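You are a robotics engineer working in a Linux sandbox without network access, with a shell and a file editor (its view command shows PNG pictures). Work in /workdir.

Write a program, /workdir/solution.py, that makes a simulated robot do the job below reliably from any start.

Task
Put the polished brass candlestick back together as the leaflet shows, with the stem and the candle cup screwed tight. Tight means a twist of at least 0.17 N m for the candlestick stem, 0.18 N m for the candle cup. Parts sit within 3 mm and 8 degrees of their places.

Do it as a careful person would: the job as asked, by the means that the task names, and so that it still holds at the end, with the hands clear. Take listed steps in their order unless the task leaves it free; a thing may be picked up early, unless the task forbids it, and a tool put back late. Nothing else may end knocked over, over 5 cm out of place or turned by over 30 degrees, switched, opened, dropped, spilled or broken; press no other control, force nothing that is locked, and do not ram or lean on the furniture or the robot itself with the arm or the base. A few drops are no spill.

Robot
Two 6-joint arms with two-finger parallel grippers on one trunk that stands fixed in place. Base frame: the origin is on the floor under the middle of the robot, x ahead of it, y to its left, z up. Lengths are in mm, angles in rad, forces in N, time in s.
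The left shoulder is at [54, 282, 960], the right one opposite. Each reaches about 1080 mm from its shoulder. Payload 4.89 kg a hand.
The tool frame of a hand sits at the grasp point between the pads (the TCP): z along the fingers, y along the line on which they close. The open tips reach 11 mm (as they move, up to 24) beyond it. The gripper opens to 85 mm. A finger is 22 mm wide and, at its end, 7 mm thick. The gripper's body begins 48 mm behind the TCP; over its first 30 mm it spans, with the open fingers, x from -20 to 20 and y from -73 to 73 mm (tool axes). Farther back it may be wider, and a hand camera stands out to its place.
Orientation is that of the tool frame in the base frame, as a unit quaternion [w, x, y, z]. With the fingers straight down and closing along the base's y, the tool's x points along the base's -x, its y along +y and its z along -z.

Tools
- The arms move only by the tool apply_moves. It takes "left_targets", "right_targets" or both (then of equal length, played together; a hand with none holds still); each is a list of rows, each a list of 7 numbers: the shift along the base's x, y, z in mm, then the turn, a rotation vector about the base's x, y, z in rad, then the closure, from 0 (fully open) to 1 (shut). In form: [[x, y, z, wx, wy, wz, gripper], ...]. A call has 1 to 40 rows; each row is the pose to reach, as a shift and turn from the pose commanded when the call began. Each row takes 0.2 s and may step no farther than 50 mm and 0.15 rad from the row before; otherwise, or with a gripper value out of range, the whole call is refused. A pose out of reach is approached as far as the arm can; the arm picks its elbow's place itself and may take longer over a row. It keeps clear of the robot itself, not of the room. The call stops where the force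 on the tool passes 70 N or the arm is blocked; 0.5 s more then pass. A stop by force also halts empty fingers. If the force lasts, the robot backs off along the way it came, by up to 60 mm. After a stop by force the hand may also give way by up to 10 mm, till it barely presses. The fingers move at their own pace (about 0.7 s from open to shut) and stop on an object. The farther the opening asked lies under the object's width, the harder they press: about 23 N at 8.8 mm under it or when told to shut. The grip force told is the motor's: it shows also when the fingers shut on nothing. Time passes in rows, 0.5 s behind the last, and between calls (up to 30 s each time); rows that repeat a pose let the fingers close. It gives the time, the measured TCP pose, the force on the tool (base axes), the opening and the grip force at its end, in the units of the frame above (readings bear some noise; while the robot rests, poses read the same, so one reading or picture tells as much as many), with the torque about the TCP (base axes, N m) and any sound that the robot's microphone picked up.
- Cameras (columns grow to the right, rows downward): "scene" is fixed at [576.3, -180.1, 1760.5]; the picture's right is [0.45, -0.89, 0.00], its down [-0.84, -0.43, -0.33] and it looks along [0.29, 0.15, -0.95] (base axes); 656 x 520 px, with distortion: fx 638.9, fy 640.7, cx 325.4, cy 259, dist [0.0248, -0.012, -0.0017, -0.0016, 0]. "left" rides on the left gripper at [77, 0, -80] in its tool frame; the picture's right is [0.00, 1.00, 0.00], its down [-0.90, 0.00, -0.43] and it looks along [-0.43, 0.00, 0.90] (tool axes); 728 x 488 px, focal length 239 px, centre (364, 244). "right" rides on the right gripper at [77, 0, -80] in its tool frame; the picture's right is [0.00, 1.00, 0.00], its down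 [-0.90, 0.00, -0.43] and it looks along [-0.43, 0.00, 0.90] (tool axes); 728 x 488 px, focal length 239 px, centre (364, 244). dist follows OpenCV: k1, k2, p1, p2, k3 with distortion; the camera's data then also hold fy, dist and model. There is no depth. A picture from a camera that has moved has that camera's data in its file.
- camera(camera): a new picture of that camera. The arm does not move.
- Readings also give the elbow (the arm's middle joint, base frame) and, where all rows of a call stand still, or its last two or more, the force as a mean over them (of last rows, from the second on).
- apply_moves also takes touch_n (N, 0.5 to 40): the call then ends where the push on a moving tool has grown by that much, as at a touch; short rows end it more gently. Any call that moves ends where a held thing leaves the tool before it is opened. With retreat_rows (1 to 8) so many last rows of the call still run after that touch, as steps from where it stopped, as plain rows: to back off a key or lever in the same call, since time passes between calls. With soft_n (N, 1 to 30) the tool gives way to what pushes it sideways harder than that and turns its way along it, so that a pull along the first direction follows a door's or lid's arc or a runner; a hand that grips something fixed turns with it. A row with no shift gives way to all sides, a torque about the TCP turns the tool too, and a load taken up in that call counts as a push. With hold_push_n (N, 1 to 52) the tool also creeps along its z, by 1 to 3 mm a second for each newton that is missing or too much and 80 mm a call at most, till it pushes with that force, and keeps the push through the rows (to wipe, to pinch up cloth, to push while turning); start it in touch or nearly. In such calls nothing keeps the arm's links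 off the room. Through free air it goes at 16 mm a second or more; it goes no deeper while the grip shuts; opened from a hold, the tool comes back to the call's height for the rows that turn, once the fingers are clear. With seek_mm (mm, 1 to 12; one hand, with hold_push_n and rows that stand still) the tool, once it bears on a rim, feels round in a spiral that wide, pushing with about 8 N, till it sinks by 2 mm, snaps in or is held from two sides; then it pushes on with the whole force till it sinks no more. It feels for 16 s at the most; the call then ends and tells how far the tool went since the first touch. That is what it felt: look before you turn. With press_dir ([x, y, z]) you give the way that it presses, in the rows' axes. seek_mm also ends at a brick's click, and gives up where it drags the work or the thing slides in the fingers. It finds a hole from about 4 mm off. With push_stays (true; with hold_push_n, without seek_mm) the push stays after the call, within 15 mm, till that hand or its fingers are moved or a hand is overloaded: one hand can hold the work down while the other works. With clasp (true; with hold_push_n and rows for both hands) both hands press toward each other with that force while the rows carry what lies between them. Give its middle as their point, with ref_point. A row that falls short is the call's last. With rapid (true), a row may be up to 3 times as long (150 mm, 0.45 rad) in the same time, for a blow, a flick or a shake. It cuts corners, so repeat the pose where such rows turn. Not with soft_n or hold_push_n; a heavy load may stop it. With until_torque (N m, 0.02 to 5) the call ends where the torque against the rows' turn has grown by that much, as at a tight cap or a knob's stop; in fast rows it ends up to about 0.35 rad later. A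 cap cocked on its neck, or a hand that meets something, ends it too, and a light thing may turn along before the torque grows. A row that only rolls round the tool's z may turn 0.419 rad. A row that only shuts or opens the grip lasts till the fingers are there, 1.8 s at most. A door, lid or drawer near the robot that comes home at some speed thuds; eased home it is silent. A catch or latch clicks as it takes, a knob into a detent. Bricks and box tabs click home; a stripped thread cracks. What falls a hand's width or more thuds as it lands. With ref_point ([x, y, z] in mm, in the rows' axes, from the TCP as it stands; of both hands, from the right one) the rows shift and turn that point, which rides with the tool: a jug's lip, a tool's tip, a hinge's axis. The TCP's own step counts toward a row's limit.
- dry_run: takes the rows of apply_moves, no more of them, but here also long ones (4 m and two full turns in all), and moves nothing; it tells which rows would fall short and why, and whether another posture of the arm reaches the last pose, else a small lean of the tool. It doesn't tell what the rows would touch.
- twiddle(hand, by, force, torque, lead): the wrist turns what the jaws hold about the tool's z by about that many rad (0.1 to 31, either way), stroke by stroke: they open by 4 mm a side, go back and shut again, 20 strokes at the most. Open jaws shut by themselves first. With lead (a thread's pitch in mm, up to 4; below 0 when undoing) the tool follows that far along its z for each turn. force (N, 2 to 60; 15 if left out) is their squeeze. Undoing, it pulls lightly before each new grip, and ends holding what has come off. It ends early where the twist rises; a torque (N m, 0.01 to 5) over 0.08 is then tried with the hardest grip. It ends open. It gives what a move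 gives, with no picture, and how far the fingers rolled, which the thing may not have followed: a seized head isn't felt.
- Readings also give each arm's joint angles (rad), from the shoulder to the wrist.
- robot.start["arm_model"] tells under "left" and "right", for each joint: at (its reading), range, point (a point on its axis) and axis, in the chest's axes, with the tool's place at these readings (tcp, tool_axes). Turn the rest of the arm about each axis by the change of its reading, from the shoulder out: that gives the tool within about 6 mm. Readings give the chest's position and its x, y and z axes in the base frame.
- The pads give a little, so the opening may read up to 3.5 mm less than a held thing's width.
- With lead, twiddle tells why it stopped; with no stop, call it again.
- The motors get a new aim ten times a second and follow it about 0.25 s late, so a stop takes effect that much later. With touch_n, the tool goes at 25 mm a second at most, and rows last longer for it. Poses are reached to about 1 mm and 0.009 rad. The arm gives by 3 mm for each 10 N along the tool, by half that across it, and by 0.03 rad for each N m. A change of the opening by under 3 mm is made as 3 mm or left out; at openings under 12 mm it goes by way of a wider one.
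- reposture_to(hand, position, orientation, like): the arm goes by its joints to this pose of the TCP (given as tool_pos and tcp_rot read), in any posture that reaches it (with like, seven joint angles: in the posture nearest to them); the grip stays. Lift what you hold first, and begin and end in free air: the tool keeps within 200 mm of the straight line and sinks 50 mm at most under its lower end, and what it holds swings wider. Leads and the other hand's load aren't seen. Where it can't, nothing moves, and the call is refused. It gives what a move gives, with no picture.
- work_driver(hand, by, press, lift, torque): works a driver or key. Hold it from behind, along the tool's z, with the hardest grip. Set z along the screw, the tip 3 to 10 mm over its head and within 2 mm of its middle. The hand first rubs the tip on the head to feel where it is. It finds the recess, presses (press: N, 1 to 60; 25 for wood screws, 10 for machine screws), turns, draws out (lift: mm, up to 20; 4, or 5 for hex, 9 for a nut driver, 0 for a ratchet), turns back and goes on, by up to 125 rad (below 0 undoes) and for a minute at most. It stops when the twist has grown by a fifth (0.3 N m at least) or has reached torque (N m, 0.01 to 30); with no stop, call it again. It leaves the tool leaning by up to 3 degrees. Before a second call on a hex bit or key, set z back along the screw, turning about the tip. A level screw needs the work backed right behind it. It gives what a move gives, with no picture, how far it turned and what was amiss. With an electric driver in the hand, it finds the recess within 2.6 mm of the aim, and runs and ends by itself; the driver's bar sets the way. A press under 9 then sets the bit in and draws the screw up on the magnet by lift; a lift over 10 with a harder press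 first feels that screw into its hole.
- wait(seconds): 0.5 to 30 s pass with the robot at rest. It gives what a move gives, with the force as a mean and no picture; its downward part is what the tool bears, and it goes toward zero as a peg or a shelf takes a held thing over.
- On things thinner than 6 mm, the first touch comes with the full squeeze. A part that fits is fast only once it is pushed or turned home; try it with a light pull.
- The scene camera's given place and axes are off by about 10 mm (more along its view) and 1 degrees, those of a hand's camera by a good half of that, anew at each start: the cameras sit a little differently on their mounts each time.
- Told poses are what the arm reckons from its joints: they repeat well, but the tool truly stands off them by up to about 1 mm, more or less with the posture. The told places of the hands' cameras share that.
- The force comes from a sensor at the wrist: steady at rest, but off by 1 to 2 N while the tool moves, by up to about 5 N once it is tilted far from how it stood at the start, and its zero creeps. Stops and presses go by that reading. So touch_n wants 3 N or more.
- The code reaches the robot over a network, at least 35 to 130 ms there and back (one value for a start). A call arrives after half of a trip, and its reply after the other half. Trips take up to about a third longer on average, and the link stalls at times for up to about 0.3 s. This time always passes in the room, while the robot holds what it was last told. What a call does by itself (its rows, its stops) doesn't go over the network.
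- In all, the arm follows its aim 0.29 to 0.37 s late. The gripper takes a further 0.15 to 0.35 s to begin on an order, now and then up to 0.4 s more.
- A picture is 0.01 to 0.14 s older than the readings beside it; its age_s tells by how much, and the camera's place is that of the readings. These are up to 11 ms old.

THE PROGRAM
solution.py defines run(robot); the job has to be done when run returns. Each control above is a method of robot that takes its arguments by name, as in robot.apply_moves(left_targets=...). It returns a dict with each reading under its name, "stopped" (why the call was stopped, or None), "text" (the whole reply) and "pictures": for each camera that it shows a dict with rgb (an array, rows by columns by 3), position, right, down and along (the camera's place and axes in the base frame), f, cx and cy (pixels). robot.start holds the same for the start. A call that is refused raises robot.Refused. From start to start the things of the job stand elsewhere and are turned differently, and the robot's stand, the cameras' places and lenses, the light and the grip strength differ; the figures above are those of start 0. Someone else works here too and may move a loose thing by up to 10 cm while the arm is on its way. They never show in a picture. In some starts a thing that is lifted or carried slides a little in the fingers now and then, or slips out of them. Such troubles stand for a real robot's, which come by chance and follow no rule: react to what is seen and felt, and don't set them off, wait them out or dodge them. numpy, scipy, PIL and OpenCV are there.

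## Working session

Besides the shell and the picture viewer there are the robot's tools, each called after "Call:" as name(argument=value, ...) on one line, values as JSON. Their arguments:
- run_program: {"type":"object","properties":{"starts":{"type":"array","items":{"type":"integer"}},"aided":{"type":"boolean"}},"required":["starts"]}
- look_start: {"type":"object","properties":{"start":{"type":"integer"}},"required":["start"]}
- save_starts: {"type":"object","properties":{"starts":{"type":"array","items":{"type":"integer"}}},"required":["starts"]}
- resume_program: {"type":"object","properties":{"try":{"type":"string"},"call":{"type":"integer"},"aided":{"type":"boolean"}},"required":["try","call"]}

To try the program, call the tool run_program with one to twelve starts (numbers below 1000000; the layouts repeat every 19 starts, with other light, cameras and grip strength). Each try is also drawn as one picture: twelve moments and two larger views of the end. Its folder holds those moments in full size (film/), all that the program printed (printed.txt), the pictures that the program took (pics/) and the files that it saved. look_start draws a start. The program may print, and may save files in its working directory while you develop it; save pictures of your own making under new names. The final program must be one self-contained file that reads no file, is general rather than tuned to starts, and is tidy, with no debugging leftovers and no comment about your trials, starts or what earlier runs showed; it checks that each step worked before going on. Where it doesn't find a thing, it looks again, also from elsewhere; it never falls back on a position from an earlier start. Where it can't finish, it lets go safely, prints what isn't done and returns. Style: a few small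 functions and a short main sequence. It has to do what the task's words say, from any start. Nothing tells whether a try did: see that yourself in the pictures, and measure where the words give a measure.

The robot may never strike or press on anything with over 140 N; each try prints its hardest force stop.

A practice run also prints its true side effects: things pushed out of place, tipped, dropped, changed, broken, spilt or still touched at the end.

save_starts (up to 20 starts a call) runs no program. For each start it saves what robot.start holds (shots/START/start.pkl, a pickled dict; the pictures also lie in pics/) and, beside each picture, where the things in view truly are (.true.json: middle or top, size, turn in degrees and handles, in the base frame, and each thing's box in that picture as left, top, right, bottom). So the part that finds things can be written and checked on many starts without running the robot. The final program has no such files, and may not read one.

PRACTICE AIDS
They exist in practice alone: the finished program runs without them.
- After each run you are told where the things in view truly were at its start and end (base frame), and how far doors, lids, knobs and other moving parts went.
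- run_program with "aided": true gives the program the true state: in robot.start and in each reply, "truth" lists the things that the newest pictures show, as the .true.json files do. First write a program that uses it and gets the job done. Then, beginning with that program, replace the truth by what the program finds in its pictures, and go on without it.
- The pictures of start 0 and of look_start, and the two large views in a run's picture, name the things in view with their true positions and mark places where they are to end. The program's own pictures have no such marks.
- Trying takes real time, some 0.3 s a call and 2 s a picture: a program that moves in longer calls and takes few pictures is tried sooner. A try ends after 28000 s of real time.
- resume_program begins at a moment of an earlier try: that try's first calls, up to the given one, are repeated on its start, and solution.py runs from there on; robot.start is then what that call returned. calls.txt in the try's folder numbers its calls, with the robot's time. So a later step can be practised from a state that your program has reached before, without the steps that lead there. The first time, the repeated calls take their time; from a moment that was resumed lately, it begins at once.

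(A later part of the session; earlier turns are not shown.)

```bash
cd /workdir; cat src/g_steps.py; cat dev/shim.py
```

```text
# ---------------------------------------------------------------- choosing a grip

# A grip: the point between the pads, the part's width there, how far the tips reach past the point,
# the tool's possible yaws, and what it costs beside the others.
Grip = namedtuple("Grip", "point width bite yaws cost", defaults=(range(0, 360, 15), 0))
# A step: the part, its height over the table when seated, how far it slides on, how much of that is thread, and its grips.
Step = namedtuple("Step", "part height depth thread grips")
SLIDE_FOOT = Step(FOOT, 0, 0, 0, [Grip((0, 0, 52), 7.4, 8)])
STEPS = [Step(COLLAR, 40, 22, 0, [Grip((0, 0, 8.7), 45, 7.3)]),
         Step(STEM, 52, 10, 5, [Grip((0, 0, 62), 23, 22)]),
         Step(BRACKET, 127, 27, 0, [*(Grip((x, 0, 6.5), 7.4, 5, (0, 180), abs(x - 26)) for x in (24.5, 26, 28)),
                                    Grip((0, 0, 9), 23, 7, cost=40)]),
         Step(PAN, 141, 13, 0, [Grip((0, 0, 8), 57, 6.6)]),
         Step(CUP, 145, 9, 5, [Grip((0, 0, 28), 30, 14)]),
         Step(CANDLE, 160, 20, 0, [Grip((0, 0, 60), 20, 20)]),
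         Step(SCREEN, 131, 20, 0, [Grip((0, 0, 92), 3, 14, (90, 270))])]
SOCKET = np.array([46, 0, 4])
HOVER = 45
TIGHT = 0.26


def seats(bench, step):
    """The poses in which a part may end, with the screen on the far side as in the leaflet."""
    foot = bench.loose[FOOT]
    if step.part is SCREEN:
        socket = foot @ bench.seated[BRACKET] @ frame(SOCKET)
        return [socket, socket @ frame(turn=(0, 0, np.pi))]
    return [foot @ frame((0, 0, step.height), (0, 0, np.radians(yaw))) for yaw in (range(0, 360, 15) if step.part.round else [4])]


def nearest_seat(bench, step, pose):
    return min(seats(bench, step), key=lambda seat: norm(change_between(pose, seat)[3:]))


def awkwardness(hand, tool):
    """What a tool pose costs by turning the camera away from its own shoulder."""
    return 10 * (1 - tool[:2, 0] @ (-0.92, 0.39 * hand.side))


def best_seat(bench, hand, step, held, width):
    """What the handiest seat for a part held so costs, and that seat."""
    if step is SLIDE_FOOT:
        return 0, None
    points = cloud([(part, pose) for part, pose in bench.things() if part is FOOT or part in bench.seated])
    tools = [seat @ inv(held) for seat in seats(bench, step)]
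    costs = [awkwardness(hand, tool) + hand.strain(tool, raised(tool, step.depth + HOVER)) for tool in tools]
    for cost, tool in sorted(zip(costs, tools), key=lambda option: option[0]):
        bodies = hand.bodies(tool, width + 14)[:2]
        if cost < np.inf and gap(bodies, points) > 0.5 and cloud(bodies)[:, 2].min() > TABLE + 20:
            return cost + 4 * max(3 - gap(bodies, points), 0), tool @ held
    return np.inf, None


def grasps(step, pose):
    """Tool poses that grip a part with the jaws level and the tips clear of what it rests on, with their grips and leans."""
    part = step.part
    if part.round:
        pose = pose @ frame(turn=(0, 0, np.arctan2(pose[2, 1], pose[2, 0])))
    floor = pose if pose[2, 2] > 0.8 else frame((0, 0, carry(pose, part.points)[:, 2].min()))
    for grip in step.grips:
        for yaw in grip.yaws:
            for lean in (0, 5, 10, 15, 20, 25, 30, -15, 45, 60, -60, -90):
                tool = pose @ downward(grip.point, yaw, lean)
                tool = tool @ frame((-np.clip(lean / 4, -5, 5) * (grip.bite < 8 and part.round), 0, 0))
                over = inv(floor) @ tool
                bite = min(grip.bite, (over[2, 3] - 11 * abs(over[2, 0]) - 1.4) / max(-over[2, 2], 0.1))
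                if abs(tool[2, 1]) < 0.12 and tool[2, 2] < -0.64 and bite > 2:
                    yield tool @ frame((0, 0, bite - tip_of(grip.width))), grip, lean


def plan_grasp(bench, step):
    """The hand, tool pose, grip and opening that take a loose part best, unlike those that failed."""
    part, pose, plans = step.part, bench.loose[step.part], []
    for tool, grip, lean in grasps(step, pose):
        for hand in bench.hands:
            cost = grip.cost + abs(lean) + awkwardness(hand, tool) + 0.02 * abs(tool[1, 3] - 420 * hand.side)
            cost += sum(40 * (tool[:3, 1] @ failed[:3, 1]) ** 8 for failed in bench.failed)
            plans += [(cost + extra, hand, tool, grip, min(grip.width + play, 85)) for play, extra in ((24, 0), (12, 8))]
    points = cloud(bench.things(part, STANDS.get(part)))
    points = points[norm(points[:, :2] - pose[:2, 3], axis=1) < 200]
    least, best = np.inf, None
    for cost, hand, tool, grip, opening in sorted(plans, key=lambda plan: plan[0]):
        if cost >= least:
            break
        cost += hand.strain(tool, raised(tool, 30), bench.aloft(hand, raised(tool, 30)))
        if cost >= least:
            continue
        way = [body for back in (0, 25, 50, 90) for body in hand.bodies(tool @ frame((0, 0, -back)), opening)]
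        room = gap(way + hand.bodies(tool, grip.width), points)
        closing = way + [body for play in (5, 12) for body in hand.bodies(tool, grip.width + play)]
        if room > 1 and gap(closing, carry(pose, part.points)) > 1.5 and cloud(way)[:, 2].min() > TABLE:
            cost += 4 * max(12 - room, 0) + best_seat(bench, hand, step, inv(tool) @ pose, grip.width)[0]
            if cost < least:
                least, best = cost, (hand, tool, grip, opening)
    if not best:
        raise Trouble(f"no grip fits the {part.name} where it is")
    dbg("plan", part.name, best[0].name, least, best[2].width, best[3], best[1])  # dbg
    return best


# ---------------------------------------------------------------- watching the candlestick

def watch(bench, hand, step):
    """Set a hand where its camera sees the top of the candlestick from the side, and past the fingers that hold a part."""
    other = bench.other(hand)
    points = cloud(bench.things() + [body for down in (0, 40, 80) for body in other.bodies(raised(other.pose, -down))])
    stations = [bench.loose[FOOT] @ frame(turn=(0, 0, np.radians(-bearing * hand.side))) for bearing in (70, 55, 85, 40, 100)]
    if other.part:
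        stations.sort(key=lambda station: abs(abs(station[:3, 0] @ other.pose[:3, 1]) - 0.75))
    for distance in (135, 165, 200):
        for station in stations:
            pose = station @ downward((-distance, 0, max(step.height + step.depth + 90, 190)), 0, 35)
            if hand.strain(pose) < np.inf and gap(hand.bodies(pose, 85), points) > 24:
                hand.opening = 85
                return bench.travel(hand, pose)
    raise Trouble("the candlestick cannot be watched from the side")


def sight(bench, *hidden_by):
    """A view from each hand, shifted so that both show the candlestick where it is now noted to be."""
    layers = bench.column()
    whole, top = joined(*layers), joined(*layers[-2:])
    others = [*hidden_by, *bench.things(*(part for part, _ in layers))]
    views = [bench.view(hand) for hand in bench.hands]
    foot, fit = track(whole, [bench.loose[FOOT]], views, freedom((4, 4, 0.7)), others)
    dbg("  stack", foot, fit, part=FOOT)  # dbg
    if fit < FOUND - 0.1:
        raise Trouble("the foot is no longer where it was")
    bench.loose[FOOT] = foot
    for view in views:
        seen = refine(top, refine(whole, foot, [view], freedom((1, 1, 1)), others), [view], freedom((0.4, 0.4, 0.4)), others)
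        view.pose = foot @ inv(seen) @ view.pose
    if CUP in bench.seated:
        bracket = foot @ bench.seated[BRACKET]
        slack = freedom((0.3, 0.3, 0.3), (0.3, 0.3, 6), lever=bracket[:3, :3] @ BRACKET.middle)
        bracket, fit = track(BRACKET, [bracket], views, slack, [*hidden_by, *bench.things(BRACKET)])
        dbg("  socket", bracket, carry(inv(foot) @ bracket, np.array([46, 0, 24])), fit, part=BRACKET)  # dbg
        if fit > FOUND - 0.08:
            x, y, _ = carry(inv(foot) @ bracket, SOCKET)
            bench.seated[BRACKET] = frame((x, y, bench.seated[BRACKET][2, 3]), (0, 0, np.arctan2(y, x))) @ frame((-SOCKET[0], 0, 0))
    return views


def measure_held(bench, hand):
    """See how a part now sits in the fingers, where it may have slid or turned."""
    part, pose = hand.part, hand.pose @ hand.held
    views = sight(bench, (part, pose))
    guesses = [raised(pose, -slide) for slide in np.arange(0, np.ptp(part.points[:, 2]) / 2, 8)]
    lever = carry(pose, part.middle) - carry(hand.pose, np.array([0, 0, 15]))
    slack = freedom((2, 1, 4), (1.5, 6, 6 if part is BRACKET else 1.5), hand.pose, lever)
    pose, fit = track(part, guesses, views, slack, bench.things())
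    dbg("  load", part.name, pose, fit, change_between(hand.pose @ hand.held, pose) * (1, 1, 1, 57, 57, 57), part=part)  # dbg
    if fit < FOUND - 0.15:
        raise Trouble(f"the {part.name} does not show in the fingers")
    hand.held = inv(hand.pose) @ pose


def inspect(bench, step):
    """See where a part has come to rest on the candlestick, and tell how far that is from its seat."""
    part, seat = step.part, seats(bench, step)[0]
    bench.loose[part] = raised(seat, step.thread)
    for hand in sorted(bench.hands, key=lambda hand: norm(hand.pose[:2, 3] - seat[:2, 3])):
        watch(bench, hand, step)
    views = sight(bench)
    del bench.loose[part]
    seat = seats(bench, step)[0]
    guesses = [raised(seat, height) for height in np.arange(0, step.depth + 1, 5)]
    slack = freedom((1, 1, 2), (2, 4, spin(part, seat) / 2), lever=seat[:3, :3] @ part.middle)
    pose, fit = track(part, guesses, views, slack, bench.things())
    dbg("  seen", part.name, pose, fit, change_between(seat, pose) * (1, 1, 1, 57, 57, 57), part=part)  # dbg
    if fit < FOUND - 0.15:
        raise Trouble(f"the {part.name} does not show on the candlestick")
    bench.loose[part] = pose
    return off_seat(bench, step)


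def off_seat(bench, step):
    return norm((bench.loose[step.part] - seats(bench, step)[0])[:3, 3])


# ---------------------------------------------------------------- the steps

def take(bench, step):
    """Close a hand on a loose part, looking twice on the way down."""
    part = step.part
    hand, tool, grip, opening = plan_grasp(bench, step)
    hold, views = inv(bench.loose[part]) @ tool, []
    bench.travel(bench.other(hand), bench.other(hand).home)
    hand.opening = 85
    bench.travel(hand, bench.aloft(hand, raised(tool, 30)))
    for back in (40, 20):
        views.append(bench.view(hand))
        pose, others = bench.loose[part], bench.things(part)
        tilt = 0 if part is FOOT else 1
        pose, fit = track(part, [pose], views, freedom((4, 4, 0.4), (tilt, tilt, spin(part, pose) / 2)), others)
        dbg(" look", part.name, pose, fit, quality(part, pose, views[-1:], others), part=part)  # dbg
        if quality(part, pose, views[-1:], others) < FOUND - 0.08:
            raise Trouble(f"the {part.name} is no longer where it was")
        bench.loose[part], hand.opening = pose, opening
        hand.move(pose @ hold @ frame((0, 0, -grip.bite - back)))
    bench.failed.append(pose @ hold)
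    if hand.move(pose @ hold, step=4, touch_n=5):
        raise Trouble(f"a finger met something beside the {part.name}")
    if grip.bite < 8: hand.shoot(); dbg(" at grip", change_between(hand.pose, pose @ hold) * (1, 1, 1, 57, 57, 57), hand.force)  # dbg
    hand.spread(0)
    dbg(" width", hand.width, hand.force)  # dbg
    if not -4 < hand.width - grip.width < 2.5:
        raise Trouble(f"the fingers did not close on the {part.name}")
    bench.failed.clear()
    hand.held = inv(hand.pose) @ pose
    return hand


def pick_up(bench, step):
    """Take a part, and lift it off its peg, out of its holder or off its board."""
    hand = take(bench, step)
    hand.part, hand.origin = step.part, bench.loose.pop(step.part)
    up = hand.origin[:3, 2] if hand.origin[2, 2] > 0.99 else np.array([0, 0, 1])
    hand.move(frame(30 * up) @ hand.pose, step=10)
    return hand


def let_go(hand, part):
    """Open a hand, and draw it back till its tips are over the part."""
    top, hand.part = part.top(hand.pose @ hand.held), None
    hand.spread(hand.width + 14)
    hand.back_off(top + 20)


def bring_foot_near(bench):
    """Slide the foot over the bare table to where both hands can work over it."""
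    start, room = bench.loose[FOOT][:2, 3], bench.bare_table()
    strain = sum(np.maximum(norm(GRID - (60, y), axis=-1) - reach, 0) for y, reach in ((420, 850), (-420, 815)))
    for goal in GRID.reshape(-1, 2)[np.argsort(strain + 0.2 * norm(GRID - start, axis=-1), axis=None)[:3000]]:
        way = room[tuple(np.int32((between(start, goal, CELL) - GRID[0, 0]) / CELL + 0.5).T)]
        if way[-1] > 76 and way.min() > 68:
            break
    else:
        return
    dbg("foot goal", start, goal)  # dbg
    if norm(goal - start) > 12:
        hand = take(bench, SLIDE_FOOT)
        hand.move(frame((*goal - bench.loose[FOOT][:2, 3], 0)) @ hand.pose, step=8)
        bench.loose[FOOT] = frame((*(hand.pose @ hand.held)[:2, 3], TABLE))
        let_go(hand, FOOT)


def lower(hand, seat):
    """Lower the held part till it bears, feeling round for the slot if the screen misses it, and tell how high it stays."""
    hand.bring(raised(seat, -3), step=2, touch_n=5)
    dbg("  rest", change_between(seat, hand.pose @ hand.held) * (1, 1, 1, 57, 57, 57), hand.force)  # dbg
    if hand.part is SCREEN and hand.over(seat) > 8:
        hand.play(np.zeros((3, 6)), hold_push_n=6, seek_mm=2.5, press_dir=[0, 0, -1])
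        dbg("  sought", change_between(seat, hand.pose @ hand.held) * (1, 1, 1, 57, 57, 57), hand.force)  # dbg
    return hand.over(seat)


def put_on(bench, hand, step):
    """Line the held part up over its seat, lower it till it rests there, and let go."""
    seat = best_seat(bench, hand, step, hand.held, hand.width)[1]
    if seat is None:
        raise Trouble(f"the {step.part.name} cannot be brought over its seat")
    bench.travel(hand, raised(seat, step.depth + HOVER) @ inv(hand.held))
    watch(bench, bench.other(hand), step)
    for _ in range(4):
        for height in (15, 4):
            measure_held(bench, hand)
            seat = nearest_seat(bench, step, hand.pose @ hand.held)
            hand.bring(raised(seat, step.depth + height), step=12)
        dbg("  at entry", change_between(hand.pose @ hand.held, raised(seat, step.depth + 4)) * (1, 1, 1, 57, 57, 57))  # dbg
        if lower(hand, raised(seat, step.thread)) < 2.5:
            return let_go(hand, step.part)
        hand.move(raised(hand.pose, step.depth + 25 - hand.over(seat)), step=10)
    raise Trouble(f"the {step.part.name} does not go on")


def tighten(bench, step):
    """Screw a part that stands on its thread down, till the twist rises."""
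    grip, pose = step.grips[0], bench.loose[step.part]
    place = (*bench.loose[FOOT][:2, 3], pose[2, 3] + grip.point[2] - grip.bite + tip_of(grip.width))
    hand = max(bench.hands, key=lambda hand: hand.posture(downward(place))[0])
    tool = downward(place, -23 * hand.side)
    bench.travel(bench.other(hand), bench.other(hand).home)
    hand.opening = grip.width + 20
    bench.travel(hand, raised(tool, step.part.top(pose) + 45 - place[2]))
    if hand.move(tool, step=5, touch_n=5):
        raise Trouble(f"a finger met the {step.part.name}")
    for _ in range(3):
        stopped = hand.read(bench.robot.twiddle(hand=hand.name, by=18, force=15, torque=TIGHT, lead=1.25)) or ""
        dbg("  twiddle", stopped, hand.pose, hand.force, hand.width)  # dbg
        if stopped:
            break
    hand.back_off(step.part.top(pose) + 20)
    if "torque asked" not in stopped:
        raise Trouble(f"the {step.part.name} does not get tight")


def assemble(bench, step):
    """Put a part on the candlestick, screw it tight if it has a thread, and see that it sits in its place."""
    part = step.part
    if bench.holder(part) or off_seat(bench, step) > step.thread + 3:
        put_on(bench, bench.holder(part) or pick_up(bench, step), step)
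        if inspect(bench, step) > step.thread + 3:
            raise Trouble(f"the {part.name} has not gone down")
    if step.thread:
        tighten(bench, step)
        if inspect(bench, step) > 2:
            raise Trouble(f"the {part.name} is not screwed home")
    pose = bench.loose.pop(part)
    bench.seated[part] = frame((0, 0, step.height), (0, 0, 0 if part.round else np.arctan2(pose[1, 0], pose[0, 0])))
    if part is SCREEN:
        bench.seated[part] = inv(bench.loose[FOOT]) @ pose


def clear_hands(bench, keep=False):
    """Take both hands away, and unless told to keep it, stand what is still held back where it came from."""
    for hand in sorted(bench.hands, key=lambda hand: hand.part is not None):
        hand.play(np.zeros((2, 6)))
        if hand.opening == 0 and (hand.width < 1.2 or not hand.part):
            hand.part = None
            hand.spread(hand.width + 14)
        if hand.part and not keep:
            bench.travel(hand, raised(hand.origin, HOVER) @ inv(hand.held))
            lower(hand, hand.origin)
            let_go(hand, hand.part)
        below = cloud(bench.things())
        hand.back_off(below[norm(below[:, :2] - hand.pose[:2, 3], axis=1) < 60, 2].max(initial=0) + 20)
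        bench.travel(hand, hand.home)
        hand.spread(0 if hand.part else 85)


def take_stock(bench, step, keep):
    """After a mishap, find the part on the candlestick, or else find everything anew."""
    clear_hands(bench, keep)
    if step is not SLIDE_FOOT and not bench.holder(step.part) and (step.part not in bench.loose or off_seat(bench, step) < 40):
        try:
            return inspect(bench, step)
        except Trouble:
            clear_hands(bench)
    bench.survey()


def persist(bench, step):
    """Do a step, taking stock and trying again when something goes wrong."""
    for attempt in range(7):
        try:
            if attempt or not bench.loose:
                take_stock(bench, step, keep=attempt % 2 or step.part is SCREEN and attempt != 4)
            return bring_foot_near(bench) if step is SLIDE_FOOT else assemble(bench, step)
        except (Trouble, bench.robot.Refused) as trouble:
            dbg("TROUBLE", trouble)  # dbg
            print(f"{step.part.name}: {trouble}")
    raise Trouble(f"the {step.part.name} could not be put in its place")


def run(robot):
    bench = Bench(robot)
    try:
        for step in [SLIDE_FOOT, *STEPS]:
            persist(bench, step)
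    except Trouble as trouble:
        print(f"Stopped: {trouble}. Not done:", ", ".join(step.part.name for step in STEPS if step.part not in bench.seated))
    clear_hands(bench)


# ---- development shim: records every call and reply
import pickle as _pickle, traceback as _tb
_run = run
_TRUTH = {}; _LINES = []; _CALLS = [0]
_NAMES = {FOOT:'candlestick foot',COLLAR:'lotus collar',STEM:'candlestick stem',BRACKET:'screen bracket',PAN:'drip pan',CUP:'candle cup',CANDLE:'altar candle',SCREEN:'butterfly screen'}
def dbg(*items, part=None, quiet=False):
    out = []; pose = None
    for x in items:
        if isinstance(x, np.ndarray) and x.shape == (4, 4):
            pose = x; out.append('<%.1f %.1f %.1f y%.0f t%.1f>' % (*x[:3, 3], np.degrees(np.arctan2(x[1, 0] * np.sign(x[2, 2]), x[0, 0] * np.sign(x[2, 2]))), np.degrees(np.arccos(min(1, abs(x[2, 2]))))))
        elif isinstance(x, np.ndarray): out.append('[' + ' '.join('%.3g' % v for v in x.round(2)) + ']')
        elif isinstance(x, (float, np.floating)): out.append('%.2f' % x)
        else: out.append(str(x))
    t = _TRUTH.get(_NAMES.get(part))
    if t and pose is not None: out.append('ERR[%.1f %.1f %.1f] t%d y%d' % (*(carry(pose, part.middle) - t['centre']), t['tilt'], t['yaw'] + 90))
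    _LINES.append('%3d ' % _CALLS[0] + ' '.join(out))
class _Spy:
    def __init__(s, robot):
        s._r = robot; s.Refused = robot.Refused; s.start = robot.start; s._log = [('start', {}, s._slim(robot.start))]
    def _slim(s, r):
        r = dict(r)
        for t in r.get('truth') or []: _TRUTH[t['name']] = t
        if r.get('pictures'): r['pictures'] = {c: dict(p, rgb=None) for c, p in r['pictures'].items() if c != 'scene'}
        return r
    def __getattr__(s, name):
        def call(**kw):
            r = getattr(s._r, name)(**kw); s._log.append((name, kw, s._slim(r))); _CALLS[0] += 1; return r
        return call
def run(robot):
    spy = _Spy(robot)
    try: _run(spy)
    except Exception: _LINES.append(_tb.format_exc()); print(_tb.format_exc()[-300:])
    finally:
        if type(robot).__name__ != 'Fake': _pickle.dump(spy._log, open('log.pkl', 'wb'))
        open('dbg.txt', 'w').write('\n'.join(_LINES) + '\n')
_persist = persist
_STATES = {}
def persist(bench, step):
    _STATES[step.part.name] = (_CALLS[0], {k: {p.name: T for p, T in getattr(bench, k).items()} for k in ('loose', 'stands', 'seated')}, [(h.mount, h.gains) for h in bench.hands])
    _pickle.dump(_STATES, open('states.pkl', 'wb'))
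    return _persist(bench, step)
```

```bash
cd /workdir; grep -n -E "stack|load|entry|rest|TROUBLE|seen|plan" runs/017_start7/dbg.txt | sed -n 1,75p | cut -c1-170
```

```text
11: 22 plan foot right 4.61 7.40 31.40 <873.1 -193.8 808.3 y30 t0.0>
15: 32 plan collar left 6.44 45 69 <760.5 106.5 771.4 y-30 t0.0>
20: 49   stack <766.4 -54.9 738.3 y0 t0.0> 0.57 ERR[0.4 0.1 -1.7] t0 y205
21: 49   load collar <764.6 -56.2 845.6 y-0 t2.8> 0.60 [-0.2 -0.82 -2.33 1.37 2.11 -0.24] ERR[-0.1 -0.3 -1.4] t2 y222
22: 52   stack <766.7 -54.7 738.4 y0 t0.0> 0.56 ERR[0.7 0.3 -1.6] t0 y205
23: 52   load collar <765.2 -54.7 815.8 y0 t0.7> 0.61 [-0.68 0.39 1.01 0.17 0.71 0.34] ERR[-0.7 0.3 -0.2] t1 y222
24: 53   at entry [-0.11 -0.06 0.28 0.1 -0.2 -0.23]
26: 54   rest [-0.19 0.06 21.4 -0.1 0.2 0.23] [-0.2, -0.2, -1.7]
27: 57   stack <766.5 -54.6 738.2 y0 t0.0> 0.57 ERR[0.5 0.4 -1.8] t0 y205
28: 57   load collar <766.4 -54.4 824.6 y0 t0.9> 0.60 [-0.24 0.12 -0.16 0.55 0.54 -0.08] ERR[-0.5 0.6 -1.4] t1 y222
29: 60   stack <766.7 -54.9 738.3 y0 t0.0> 0.56 ERR[0.7 0.1 -1.7] t0 y205
30: 60   load collar <766.5 -54.5 815.9 y0 t0.3> 0.60 [-0.29 0.09 0.39 -0.27 0.29 0.55] ERR[-0.5 0.5 -1.1] t2 y221
31: 61   at entry [0.22 -0.02 -0.26 -0 0.12 -0.21]
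33: 62   rest [-0.02 0.12 22.9 0 -0.12 0.21] [0.1, -0.1, -1.0]
34: 65   stack <766.7 -54.8 738.3 y0 t0.0> 0.56 ERR[0.7 0.2 -1.7] t0 y205
35: 65   load collar <767.3 -55.2 824.6 y0 t0.3> 0.60 [0.42 -0.3 -0.49 0.12 -0.11 -0.15] ERR[-0.8 -0.2 -0.4] t2 y221
36: 68   stack <766.4 -54.9 738.2 y0 t0.0> 0.55 ERR[0.4 0.1 -1.8] t0 y205
37: 68   load collar <766.3 -54.3 815.8 y0 t0.4> 0.60 [-0.51 0.12 0.17 0.18 0.52 0.02] ERR[-0.7 -0.3 -1.2] t2 y221
38: 69   at entry [0.42 0.87 0.44 0.1 -0.05 0.4]
40: 70   rest [-0.27 -0.16 21.7 -0.07 0.16 -0.4] [-0.2, 0.2, 0.0]
41: 73   stack <766.8 -54.9 738.4 y0 t0.0> 0.56 ERR[0.8 0.1 -1.6] t0 y205
42: 73   load collar <767.1 -55.8 825.4 y-0 t0.1> 0.60 [0.31 0.02 -0.09 0.05 -0.12 0.15] ERR[0.1 0.2 -0.6] t1 y221
43: 76   stack <766.6 -54.7 738.3 y0 t0.0> 0.55 ERR[0.6 0.3 -1.7] t0 y205
44: 76   load collar <766.5 -54.0 815.6 y0 t0.4> 0.60 [-0.29 0.09 0.28 0.11 0.24 -0.01] ERR[-0.5 0.0 -0.4] t1 y221
45: 77   at entry [0.1 0.8 -0.8 0.2 -0.12 -0.2]
47: 78   rest [-0.75 -0.59 21.9 -0.17 0.23 0.2] [-1.0, 0.4, -0.1]
48: 79 TROUBLE the collar does not go on
58:107   stack <766.5 -54.1 738.8 y0 t0.0> 0.56 ERR[0.5 0.9 -1.2] t0 y205
59:107   load collar <766.0 -54.8 846.7 y15 t0.3> 0.58 [-0.13 0.49 0.79 -0.1 -0.28 -0.09] ERR[-1.0 0.2 -0.3] t1 y236
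60:110   stack <766.5 -54.3 739.5 y0 t0.0> 0.55 ERR[0.5 0.7 -0.5] t0 y205
61:110   load collar <767.0 -53.9 815.8 y15 t0.4> 0.60 [0.57 -0.14 -0.09 -0.09 0.04 -0.19] ERR[0.0 0.2 -0.2] t1 y236
62:111   at entry [-0.21 -0.28 -0.05 -0.03 0.1 0.07]
64:112   rest [0.21 -0.22 20.9 0.03 -0.1 -0.07] [-1.2, -0.3, -0.8]
65:115   stack <766.6 -53.9 740.0 y0 t0.0> 0.55 ERR[0.6 1.1 0.0] t0 y205
66:115   load collar <767.0 -54.4 827.2 y15 t0.3> 0.61 [-0.03 0.2 0.34 0.2 0.24 -0.28] ERR[0.0 0.5 0.2] t1 y236
67:118   stack <766.4 -53.8 740.6 y0 t0.0> 0.55 ERR[0.4 1.2 0.6] t0 y205
68:118   load collar <766.8 -53.6 817.2 y16 t0.5> 0.61 [0.07 0.12 0.33 -0.04 -0.27 0.61] ERR[-0.2 0.4 1.2] t1 y237
69:119   at entry [0.17 -0.39 -0.05 -0.21 0.13 0.43]
71:120   rest [0.02 -0.43 0.04 -0.09 0.37 0.13] [-0.6, 0.0, 0.8]
72:127   stack <766.4 -55.5 738.5 y0 t0.0> 0.66 ERR[0.4 -0.5 -1.5] t0 y205
73:127   seen collar <766.7 -55.8 778.6 y-0 t0.5> 0.56 [0.37 -0.35 0.1 0.17 -0.42 -0] ERR[-0.3 -0.8 -1.4] t0 y236
74:127 plan stem left 3.63 23 47 <880.9 246.7 812.5 y-30 t0.0>
78:142   stack <766.3 -54.6 738.1 y0 t0.0> 0.60 ERR[0.3 0.4 -1.9] t0 y205
79:142   load stem <766.3 -56.7 843.3 y-1 t0.4> 0.61 [0.3 -1.07 -1.49 -0.26 -0.35 -0.54] ERR[0.0 0.2 -1.7] t0 y-6
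80:145   stack <766.7 -54.7 738.2 y0 t0.0> 0.57 ERR[0.7 0.3 -1.8] t0 y205
81:145   load stem <766.7 -54.8 815.9 y0 t0.3> 0.60 [-0.14 -0.09 0.19 -0.12 -0.23 0.13] ERR[0.7 -0.5 -1.1] t0 y-5
82:146   at entry [-0.06 0.13 0.02 0.32 0.1 -0.2]
84:147   rest [-0.53 0.7 0.57 0.48 -0.19 0.2] [0.1, -0.3, -1.6]
85:154   stack <766.7 -55.3 738.3 y0 t0.0> 0.66 ERR[0.7 -0.3 -1.7] t0 y205
86:154   seen stem <766.7 -55.3 795.5 y-0 t0.4> 0.62 [-0.02 -0.02 5.16 0.36 -0.19 0] ERR[0.5 -0.7 -1.5] t0 y-6
89:165   stack <766.4 -55.6 738.6 y0 t0.0> 0.66 ERR[0.4 -0.6 -1.4] t0 y205
90:165   seen stem <766.6 -55.9 791.2 y0 t0.4> 0.62 [0.2 -0.3 0.59 0.02 -0.39 0] ERR[0.3 -0.9 -0.8] t0 y-19
91:165 plan bracket right 66.48 7.40 19.40 <769.3 -422.0 776.4 y88 t15.0>
96:180   stack <765.9 -54.8 739.4 y0 t0.0> 0.59 ERR[-0.1 0.2 -0.6] t0 y205
97:180   load bracket <766.6 -53.8 934.7 y2 t2.4> 0.61 [0.65 0.9 -2.57 1.24 2.16 -1.55] ERR[-0.2 -1.3 -0.9] t0 y4
98:183   stack <766.1 -55.1 739.6 y0 t0.0> 0.59 ERR[0.1 -0.1 -0.4] t0 y205
99:183   load bracket <766.4 -55.4 908.7 y5 t0.3> 0.63 [0.16 0.03 0.03 0.1 -0.44 0.55] ERR[0.1 -0.8 -0.2] t2 y6
100:184   at entry [-0.2 0.06 -0.42 -0.15 -0.26 -0.05]
102:185   rest [-0.03 0.73 -0.21 -0.2 0.14 0.11] [1.2, -0.8, 0.6]
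103:191   stack <766.8 -55.4 738.5 y0 t0.0> 0.65 ERR[0.8 -0.4 -1.5] t0 y205
104:191   seen bracket <766.1 -55.2 867.3 y5 t6.6> 0.64 [-0.7 0.14 1.78 -0.39 6.58 1.09] ERR[1.2 -1.4 -1.0] t7 y6
105:191 plan pan left 2.95 57 81 <788.2 280.8 769.2 y-30 t0.0>
110:206   stack <766.5 -54.2 738.3 y0 t0.0> 0.60 ERR[0.5 0.8 -1.7] t0 y205
111:206   load pan <767.0 -55.1 935.6 y-0 t0.6> 0.57 [-0.1 0.27 -1.74 0.42 0.51 -0.09] ERR[0.1 0.9 -0.9] t1 y223
112:209   stack <766.5 -54.2 738.6 y0 t0.0> 0.58 ERR[0.5 0.8 -1.4] t0 y205
113:209   load pan <766.5 -54.2 907.2 y-0 t0.4> 0.59 [0.1 0.19 -0.12 0.14 0.01 -0.17] ERR[-0.5 0.8 -1.3] t1 y224
114:210   at entry [-0.01 0.07 0.07 0.04 -0.27 0.04]
116:211   rest [0.1 -0.02 0.53 0.32 -0.18 -0.04] [0.1, -0.3, 1.0]
117:217   stack <766.7 -55.3 738.4 y0 t0.0> 0.63 ERR[0.7 -0.3 -1.6] t0 y205
118:217   seen pan <767.3 -55.5 879.0 y0 t1.3> 0.68 [0.56 -0.18 -0.41 0.34 1.27 -0] ERR[0.4 -0.6 -1.5] t0 y224
119:217 plan cup right 2.85 30 54 <717.4 -554.1 786.1 y30 t0.0>
123:231   stack <765.7 -56.0 738.1 y0 t0.0> 0.62 ERR[-0.3 -1.0 -1.9] t0 y205
124:231   load cup <766.6 -56.4 937.9 y0 t1.2> 0.56 [-0.23 -0.55 0.38 -0.92 1.07 -0.24] ERR[-1.1 -1.2 -0.1] t0 y256
125:234   stack <765.9 -55.6 738.5 y0 t0.0> 0.62 ERR[-0.1 -0.6 -1.5] t0 y205
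126:234   load cup <766.3 -55.5 906.7 y0 t0.4> 0.59 [0.27 0.33 -0.48 0.2 -0.43 0.18] ERR[-0.8 -0.6 -1.3] t1 y256
```

```bash
cd /workdir; grep -n -E "stack|load|entry|rest|TROUBLE|seen|plan" runs/017_start6/dbg.txt | sed -n 18,100p | cut -c1-170
```

```text
37: 76   seen stem <717.4 -36.2 797.8 y0 t0.2> 0.64 [-0.03 -0.12 4.99 -0.03 -0.17 0] ERR[0.2 -1.1 0.8] t0 y-2
40: 87   stack <717.2 -36.5 740.9 y0 t0.0> 0.65 ERR[0.2 -1.5 0.9] t0 y117
41: 87   seen stem <717.3 -36.9 792.8 y-0 t0.2> 0.64 [0.02 -0.45 -0.1 -0.01 -0.22 -0] ERR[0.1 -1.9 0.8] t0 y-17
42: 87 plan bracket right 65.14 7.40 19.40 <650.6 -433.6 775.2 y120 t0.0>
47:102   stack <715.8 -35.0 742.7 y0 t0.0> 0.62 ERR[-1.2 0.0 2.7] t0 y117
48:102   load bracket <717.8 -36.9 939.0 y3 t0.5> 0.60 [0.54 -0.48 -0.55 0.43 -0.28 -0.58] ERR[-0.4 0.1 0.0] t0 y4
49:105   stack <715.7 -35.0 743.1 y0 t0.0> 0.62 ERR[-1.3 -0.0 3.1] t0 y117
50:105   load bracket <716.2 -34.6 912.0 y4 t0.5> 0.61 [-0.07 -0.04 0.19 -0.33 -0.12 0.67] ERR[-0.1 -0.0 0.1] t1 y4
51:106   at entry [0.31 0.61 0.4 -0.05 -0.17 -0.43]
53:107   rest [0.29 -0.31 22.3 0.05 0.17 0.43] [0.6, 1.3, -1.0]
54:110   stack <715.8 -35.1 743.2 y0 t0.0> 0.62 ERR[-1.2 -0.1 3.2] t0 y117
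55:110   load bracket <716.0 -35.2 922.9 y4 t0.3> 0.61 [-0 0.07 -0.07 0.15 0.12 -0.24] ERR[-0.2 0.2 0.8] t0 y4
56:113   stack <715.6 -34.9 743.3 y0 t0.0> 0.61 ERR[-1.4 0.1 3.3] t0 y117
57:113   load bracket <715.5 -35.0 911.9 y3 t0.5> 0.61 [-0.03 -0.07 0.2 -0.23 0 -0.28] ERR[-0.8 0.3 0.0] t1 y4
58:114   at entry [0.01 0 -0.14 -0.1 0.17 0.1]
60:115   rest [0.29 -0.3 22.6 0.1 -0.17 -0.1] [-0.3, 0.7, -0.5]
61:118   stack <715.5 -34.9 743.4 y0 t0.0> 0.62 ERR[-1.5 0.1 3.4] t0 y117
62:118   load bracket <715.7 -34.8 921.9 y4 t0.6> 0.61 [0.07 0.11 -0.15 0.56 -0.03 0.33] ERR[-0.4 0.5 0.9] t0 y4
63:121   stack <715.6 -35.1 743.3 y0 t0.0> 0.62 ERR[-1.4 -0.1 3.3] t0 y117
64:121   load bracket <715.8 -35.1 912.8 y4 t0.3> 0.61 [-0.04 0.02 0.12 -0.16 -0 0.2] ERR[-0.4 0.4 -0.1] t1 y4
65:122   at entry [0.93 0.25 -0.43 0.09 -0.12 0.01]
66:123   rest [0.47 -0.05 -2.67 -0.09 0.12 -0.01] [-0.6, 0.6, -0.6]
67:129   stack <717.2 -36.2 741.1 y0 t0.0> 0.63 ERR[0.2 -1.2 1.1] t0 y117
68:129   seen bracket <716.0 -36.4 869.5 y3 t6.9> 0.66 [-1.17 -0.25 1.41 -0.04 6.87 -0.67] ERR[0.1 -1.3 1.0] t7 y4
69:129 plan pan left 4.82 57 81 <552.8 187.3 770.1 y-30 t0.0>
74:144   stack <717.2 -35.9 741.0 y0 t0.0> 0.62 ERR[0.2 -0.9 1.0] t0 y117
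75:144   load pan <717.7 -36.6 939.0 y-0 t0.9> 0.60 [-0.25 0.03 -1.5 0.83 0.76 -0.11] ERR[-0.2 0.4 0.5] t1 y66
76:147   stack <717.2 -36.1 741.3 y0 t0.0> 0.61 ERR[0.2 -1.1 1.3] t0 y117
77:147   load pan <717.0 -35.6 910.0 y0 t0.6> 0.61 [0.09 0.14 0.36 0.1 0.39 0.29] ERR[0.1 -0.6 0.5] t0 y66
78:148   at entry [-0.55 -0.02 0.07 -0.33 -0.01 -0.19]
80:149   rest [-0.01 0.29 10.1 0.25 0.15 0.16] [-0.9, 1.2, 0.1]
81:152   stack <717.2 -36.0 741.1 y0 t0.0> 0.62 ERR[0.2 -1.0 1.1] t0 y117
82:152   load pan <717.1 -36.2 920.9 y0 t0.1> 0.62 [-0.11 -0.16 -0.14 -0.21 -0.17 0.3] ERR[-0.9 -0.2 0.4] t0 y66
83:155   stack <717.3 -36.1 741.2 y0 t0.0> 0.62 ERR[0.3 -1.1 1.2] t0 y117
84:155   load pan <717.1 -36.3 910.0 y-0 t0.2> 0.61 [-0.22 0.12 0.29 0.08 0.26 -0.18] ERR[-0.9 -0.3 0.5] t0 y66
85:156   at entry [0.11 0.29 -0.46 0.3 -0 0.31]
87:157   rest [-0.46 0.06 10.5 0.08 0.14 0.28] [0.2, 0.2, -0.6]
88:160   stack <717.3 -36.1 741.2 y0 t0.0> 0.62 ERR[0.3 -1.1 1.2] t0 y117
89:160   load pan <717.4 -35.9 920.5 y0 t0.2> 0.62 [-0.06 -0.05 -0.06 0.12 -0.01 -0.2] ERR[-0.6 0.0 0.0] t0 y66
90:163   stack <717.4 -36.0 741.2 y0 t0.0> 0.61 ERR[0.4 -1.0 1.2] t0 y117
91:163   load pan <717.6 -36.1 910.6 y0 t0.3> 0.61 [-0.14 -0.07 -0.08 -0.07 0.12 0.12] ERR[-0.4 -0.0 0.1] t0 y66
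92:164   at entry [1.11 -0.07 0.86 -0.38 0.18 0.37]
94:165   rest [0.08 0.05 10.6 -0.16 -0.38 0.21] [-0.5, 0.2, 0.3]
95:168   stack <717.3 -35.9 741.0 y0 t0.0> 0.61 ERR[0.3 -0.9 1.0] t0 y117
96:168   load pan <717.4 -35.9 920.2 y0 t0.6> 0.61 [-0.02 0.13 -0.02 0.46 0.95 0.21] ERR[-0.5 0.1 0.7] t1 y66
97:171   stack <717.3 -36.0 741.2 y0 t0.0> 0.62 ERR[0.3 -1.0 1.2] t0 y117
98:171   load pan <716.9 -36.1 910.5 y-0 t0.3> 0.61 [0.23 0.03 -0.05 0.1 -0.35 -0.11] ERR[-0.1 -0.1 -0.0] t0 y65
99:172   at entry [-0.67 -0.25 0.93 -0.44 -0.32 0.27]
101:173   rest [-0.13 0.2 -0.92 0.06 -0.16 0.2] [-0.4, 0.3, 0.8]
102:179   stack <717.1 -36.3 741.2 y0 t0.0> 0.63 ERR[0.1 -1.3 1.2] t0 y117
103:179   seen pan <717.6 -36.3 881.5 y0 t1.2> 0.68 [0.51 0.04 -0.75 0.03 1.21 0] ERR[0.7 -0.3 1.0] t0 y66
104:179 plan cup right 2.37 30 54 <687.5 -529.0 786.3 y15 t0.0>
108:193   stack <716.9 -35.7 741.4 y0 t0.0> 0.61 ERR[-0.1 -0.7 1.4] t0 y117
109:193   load cup <717.2 -36.1 942.8 y15 t0.4> 0.62 [0.26 -0.12 2.02 0.1 0.27 -0.06] ERR[-0.7 -0.1 1.8] t1 y134
110:196   stack <717.0 -36.1 741.4 y0 t0.0> 0.61 ERR[-0.0 -1.1 1.4] t0 y117
111:196   load cup <716.5 -36.2 910.5 y15 t0.3> 0.63 [-0.43 -0.36 0.32 -0.27 -0.23 -0.45] ERR[-0.6 -1.2 1.5] t1 y135
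112:197   at entry [-0.34 0.65 -0.23 0.09 -0.17 0.09]
114:198   rest [-0.36 0.65 1.03 -0.09 0.17 -0.09] [-1.8, 0.4, -1.0]
115:204   stack <717.3 -36.6 740.8 y0 t0.0> 0.63 ERR[0.3 -1.6 0.8] t0 y117
116:204   seen cup <716.9 -36.7 890.8 y0 t0.9> 0.66 [-0.35 -0.11 5.02 -0.82 -0.42 0.01] ERR[-0.2 -1.5 0.8] t0 y136
119:214   stack <716.9 -36.7 740.7 y0 t0.0> 0.63 ERR[-0.1 -1.7 0.7] t0 y116
120:214   seen cup <716.6 -36.8 885.5 y0 t0.7> 0.66 [-0.36 -0.05 -0.16 -0.59 0.37 0] ERR[-0.3 -1.6 0.5] t0 y98
121:214 plan candle left 5.26 20 44 <742.4 165.0 813.8 y-30 t0.0>
125:228   stack <716.8 -36.4 740.7 y0 t0.0> 0.65 ERR[-0.2 -1.4 0.7] t0 y116
127:228   load candle <716.6 -36.5 964.5 y1 t0.1> 0.81 [-0.05 0.11 -1.03 -0.09 0.11 0.66] ERR[0.7 -0.4 1.0] t0 y-2
128:231   stack <716.8 -36.4 740.8 y0 t0.0> 0.64 ERR[-0.2 -1.4 0.8] t0 y116
130:231   load candle <716.9 -36.6 935.7 y1 t0.2> 0.76 [0.14 -0.26 0.1 -0.2 -0.06 1.03] ERR[-0.1 -0.4 0.2] t0 y-2
131:232   at entry [-0.19 0.11 -0.24 0.24 0 -0.25]
132:233   rest [-0.14 0.51 -0.65 0.29 0.2 -0.32] [-0.4, 0.6, 4.5]
133:239   stack <716.7 -36.3 741.1 y0 t0.0> 0.64 ERR[-0.3 -1.3 1.1] t0 y116
135:239   seen candle <716.6 -36.3 900.7 y-0 t0.8> 0.58 [-0.08 -0.01 -0.37 0.79 -0.26 0] ERR[0.4 -1.9 1.2] t0 y-4
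136:239 plan screen right 12.27 3 27 <704.4 -415.2 850.8 y96 t3.6>
138:242 TROUBLE the screen is no longer where it was
141:263 plan screen right 12.30 3 27 <719.6 -414.2 850.6 y96 t5.6>
145:276   stack <716.5 -35.8 741.8 y0 t0.0> 0.65 ERR[-0.5 -0.8 1.8] t0 y116
147:276   load screen <763.1 -43.8 939.9 y174 t1.5> 0.63 [1.25 -3.3 2.49 -1.05 -0.7 0.41] ERR[0.2 -1.6 2.0] t0 y-6
148:279   stack <716.7 -36.2 741.8 y0 t0.0> 0.65 ERR[-0.3 -1.2 1.8] t0 y116
150:279   load screen <761.9 -38.2 907.3 y175 t1.8> 0.63 [-0.2 1.21 -0.57 1.46 0.05 -0.2] ERR[-0.0 -1.9 1.5] t2 y-5
151:280   at entry [0.36 0.11 0.51 -0.07 -0.21 -0.04]
152:281   rest [0.21 -0.71 -0.6 -0.1 0.06 0.04] [-1.2, -0.2, 3.0]
153:288   stack <716.7 -36.4 740.7 y0 t0.0> 0.65 ERR[-0.3 -1.4 0.7] t0 y116
155:288   seen screen <761.6 -41.0 871.5 y-6 t0.3> 0.66 [0.14 0.6 -0.29 -0.26 0.2 1] ERR[-0.2 -0.7 0.6] t0 y-5
```

```bash
cd /workdir; grep -n -E "stack|twiddle|TROUBLE|seen|plan|socket" runs/017_start16/dbg.txt | sed -n 1,200p | cut -c1-210 | tail -62; cat dev/yawof.py
```

```text
10: 22 plan foot right 4.76 7.40 31.40 <765.9 -186.0 808.9 y30 t0.0>
15: 30 TROUBLE the right hand stopped in row 12 (right hand): the held thing left the tool; the commanded pose is now the measured one
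25: 53 plan foot right 4.60 7.40 31.40 <711.6 -194.0 808.4 y30 t0.0>
29: 63 plan collar left 6.69 45 69 <655.7 93.9 771.8 y-30 t0.0>
34: 80   stack <644.5 -198.2 739.6 y0 t0.0> 0.65 ERR[0.5 -0.2 -0.4] t0 y75
36: 83   stack <644.3 -198.4 739.9 y0 t0.0> 0.64 ERR[0.3 -0.4 -0.1] t0 y75
41: 92   stack <644.7 -198.5 739.9 y0 t0.0> 0.68 ERR[0.7 -0.5 -0.1] t0 y75
42: 92   seen collar <645.0 -198.6 779.6 y-0 t0.8> 0.57 [0.33 -0.15 -0.25 0.01 -0.77 -0] ERR[-0.1 0.4 -0.4] t0 y60
43: 92 plan stem left 5.64 23 47 <815.1 146.2 813.1 y-30 t0.0>
47:107   stack <644.4 -198.0 739.5 y0 t0.0> 0.65 ERR[0.4 0.0 -0.5] t0 y75
49:110   stack <644.8 -198.5 739.9 y0 t0.0> 0.65 ERR[0.8 -0.5 -0.1] t0 y75
54:119   stack <644.6 -198.7 740.0 y0 t0.0> 0.66 ERR[0.6 -0.7 0.0] t0 y75
55:119   seen stem <644.7 -198.5 797.1 y0 t0.3> 0.63 [0.18 0.25 5.13 -0.06 -0.3 0] ERR[0.5 -0.4 0.1] t0 y13
56:123   twiddle  <644.3 -198.7 859.5 y-108 t0.9> [0.5, 0.6, 0.1] 34.90
57:124   twiddle the twist at the wrist rose to the torque asked for <644.4 -198.6 859.0 y11 t1.3> [0.5, 0.8, -0.4] 34.90
58:130   stack <644.5 -198.9 739.9 y0 t0.0> 0.66 ERR[0.5 -0.9 -0.1] t0 y75
59:130   seen stem <644.8 -198.8 792.1 y0 t0.4> 0.64 [0.28 0.08 0.19 -0.31 -0.27 -0] ERR[0.5 -0.5 0.1] t0 y-2
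60:130 plan bracket right 54.31 23 47 <717.0 -434.5 775.7 y38 t10.0>
63:135 TROUBLE the bracket is no longer where it was
70:157 plan bracket right 5.60 7.40 31.40 <674.1 -375.3 774.9 y77 t0.0>
75:171   stack <644.6 -198.4 740.2 y0 t0.0> 0.64 ERR[0.6 -0.4 0.2] t0 y75
77:174   stack <644.5 -198.5 740.3 y0 t0.0> 0.66 ERR[0.5 -0.5 0.3] t0 y75
82:182   stack <644.7 -198.7 739.9 y0 t0.0> 0.66 ERR[0.7 -0.7 -0.1] t0 y75
83:182   seen bracket <643.9 -198.5 868.7 y4 t7.2> 0.63 [-0.83 0.27 1.78 1.77 6.93 -0.5] ERR[1.0 -1.6 0.2] t7 y6
84:182 plan pan left 6.52 57 81 <762.4 103.5 769.5 y-15 t0.0>
89:197   stack <644.6 -198.4 739.6 y0 t0.0> 0.64 ERR[0.6 -0.4 -0.4] t0 y75
91:200   stack <644.5 -198.4 739.7 y0 t0.0> 0.64 ERR[0.5 -0.4 -0.3] t0 y75
96:208   stack <644.8 -198.5 739.9 y0 t0.0> 0.65 ERR[0.8 -0.5 -0.1] t0 y75
97:208   seen pan <645.0 -198.4 880.3 y0 t1.7> 0.67 [0.21 0.13 -0.61 0.13 1.72 0] ERR[0.2 0.6 -0.2] t0 y67
98:208 plan cup right 2.88 30 54 <728.7 -555.6 786.5 y30 t0.0>
102:222   stack <644.3 -198.8 740.0 y0 t0.0> 0.64 ERR[0.3 -0.8 0.0] t0 y75
104:225   stack <644.3 -198.9 739.9 y0 t0.0> 0.63 ERR[0.3 -0.9 -0.1] t0 y75
109:233   stack <644.8 -198.7 739.9 y0 t0.0> 0.65 ERR[0.8 -0.7 -0.1] t0 y75
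110:233   seen cup <644.3 -198.6 889.5 y0 t0.4> 0.65 [-0.49 0.08 4.62 0.19 0.33 0] ERR[0.4 -0.7 -0.5] t0 y-90
111:237   twiddle  <644.4 -198.8 924.2 y-108 t1.3> [1.0, 0.6, 0.5] 44.70
112:238   twiddle the twist at the wrist rose to the torque asked for <644.3 -201.2 923.3 y-50 t0.8> [0.1, 1.0, -1.0] 44.70
113:243   stack <643.4 -200.2 740.2 y0 t0.0> 0.65 ERR[0.4 -0.2 0.2] t0 y72
114:243   seen cup <643.1 -200.5 884.7 y0 t0.3> 0.64 [-0.25 -0.35 -0.5 -0.33 0.02 0] ERR[0.1 -0.4 -0.3] t0 y238
115:243 plan candle left 12.89 20 44 <833.4 37.7 813.3 y-30 t5.0>
119:257   stack <643.4 -199.7 740.0 y0 t0.0> 0.65 ERR[0.4 0.3 -0.0] t0 y72
120:257   socket <644.2 -199.5 866.9 y21 t0.1> [43.6 17.1 151] 0.23 ERR[3.7 -6.2 -0.1] t0 y40
122:260   stack <643.3 -199.6 739.9 y0 t0.0> 0.63 ERR[0.3 0.4 -0.1] t0 y72
123:260   socket <644.4 -199.4 866.7 y24 t0.0> [43.2 18.8 151] 0.24 ERR[3.6 -5.4 -0.3] t0 y40
128:268   stack <643.3 -200.3 739.9 y0 t0.0> 0.65 ERR[0.3 -0.3 -0.1] t0 y72
129:268   socket <646.0 -199.4 866.8 y37 t0.2> [39.6 28.4 151] 0.46 ERR[3.0 -1.5 -0.3] t0 y40
130:268   seen candle <643.3 -200.1 900.4 y-0 t0.9> 0.56 [-0.07 0.18 0.53 0.89 -0.16 -0] ERR[0.2 -1.8 0.9] t0 y9
131:268 plan screen right 14.73 3 27 <778.0 -459.2 850.3 y90 t4.7>
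135:277 TROUBLE the right hand has no free way
136:300 TROUBLE the right hand has no free way
137:304 TROUBLE the right hand has no free way
138:308 TROUBLE the right hand has no free way
142:323   stack <643.5 -200.3 740.0 y0 t0.0> 0.66 ERR[0.5 -0.3 0.0] t0 y72
143:323   socket <645.3 -199.1 867.1 y40 t0.1> [37 30.7 151] 0.55 ERR[1.5 -0.4 0.1] t0 y40
144:323   seen screen <680.3 -169.3 891.0 y36 t3.6> 0.17 [-0.24 0.31 20 -1.15 3.42 -3.76] ERR[-95.3 288.7 143.0] t5 y0
148:345 plan screen right 14.04 3 27 <775.3 -458.2 850.6 y90 t6.6>
152:353 TROUBLE the right hand has no free way
153:376 TROUBLE the right hand has no free way
154:380 TROUBLE the right hand has no free way
import pickle,sys
L=pickle.load(open(sys.argv[1]+'/log.pkl','rb')); last=None
for i,(n,kw,r) in enumerate(L):
    for t in r.get('truth') or []:
        if sys.argv[2] in t['name']:
            cur=(t['centre'],t['yaw']+90,t['tilt'])
            if last is None or abs(cur[1]-last[1])>2 or max(abs(a-b) for a,b in zip(cur[0],last[0]))>2 or abs(cur[2]-last[2])>2:
                if i>=int(sys.argv[3]) and i<=int(sys.argv[4]): print(i,n,cur)
                last=cur
```

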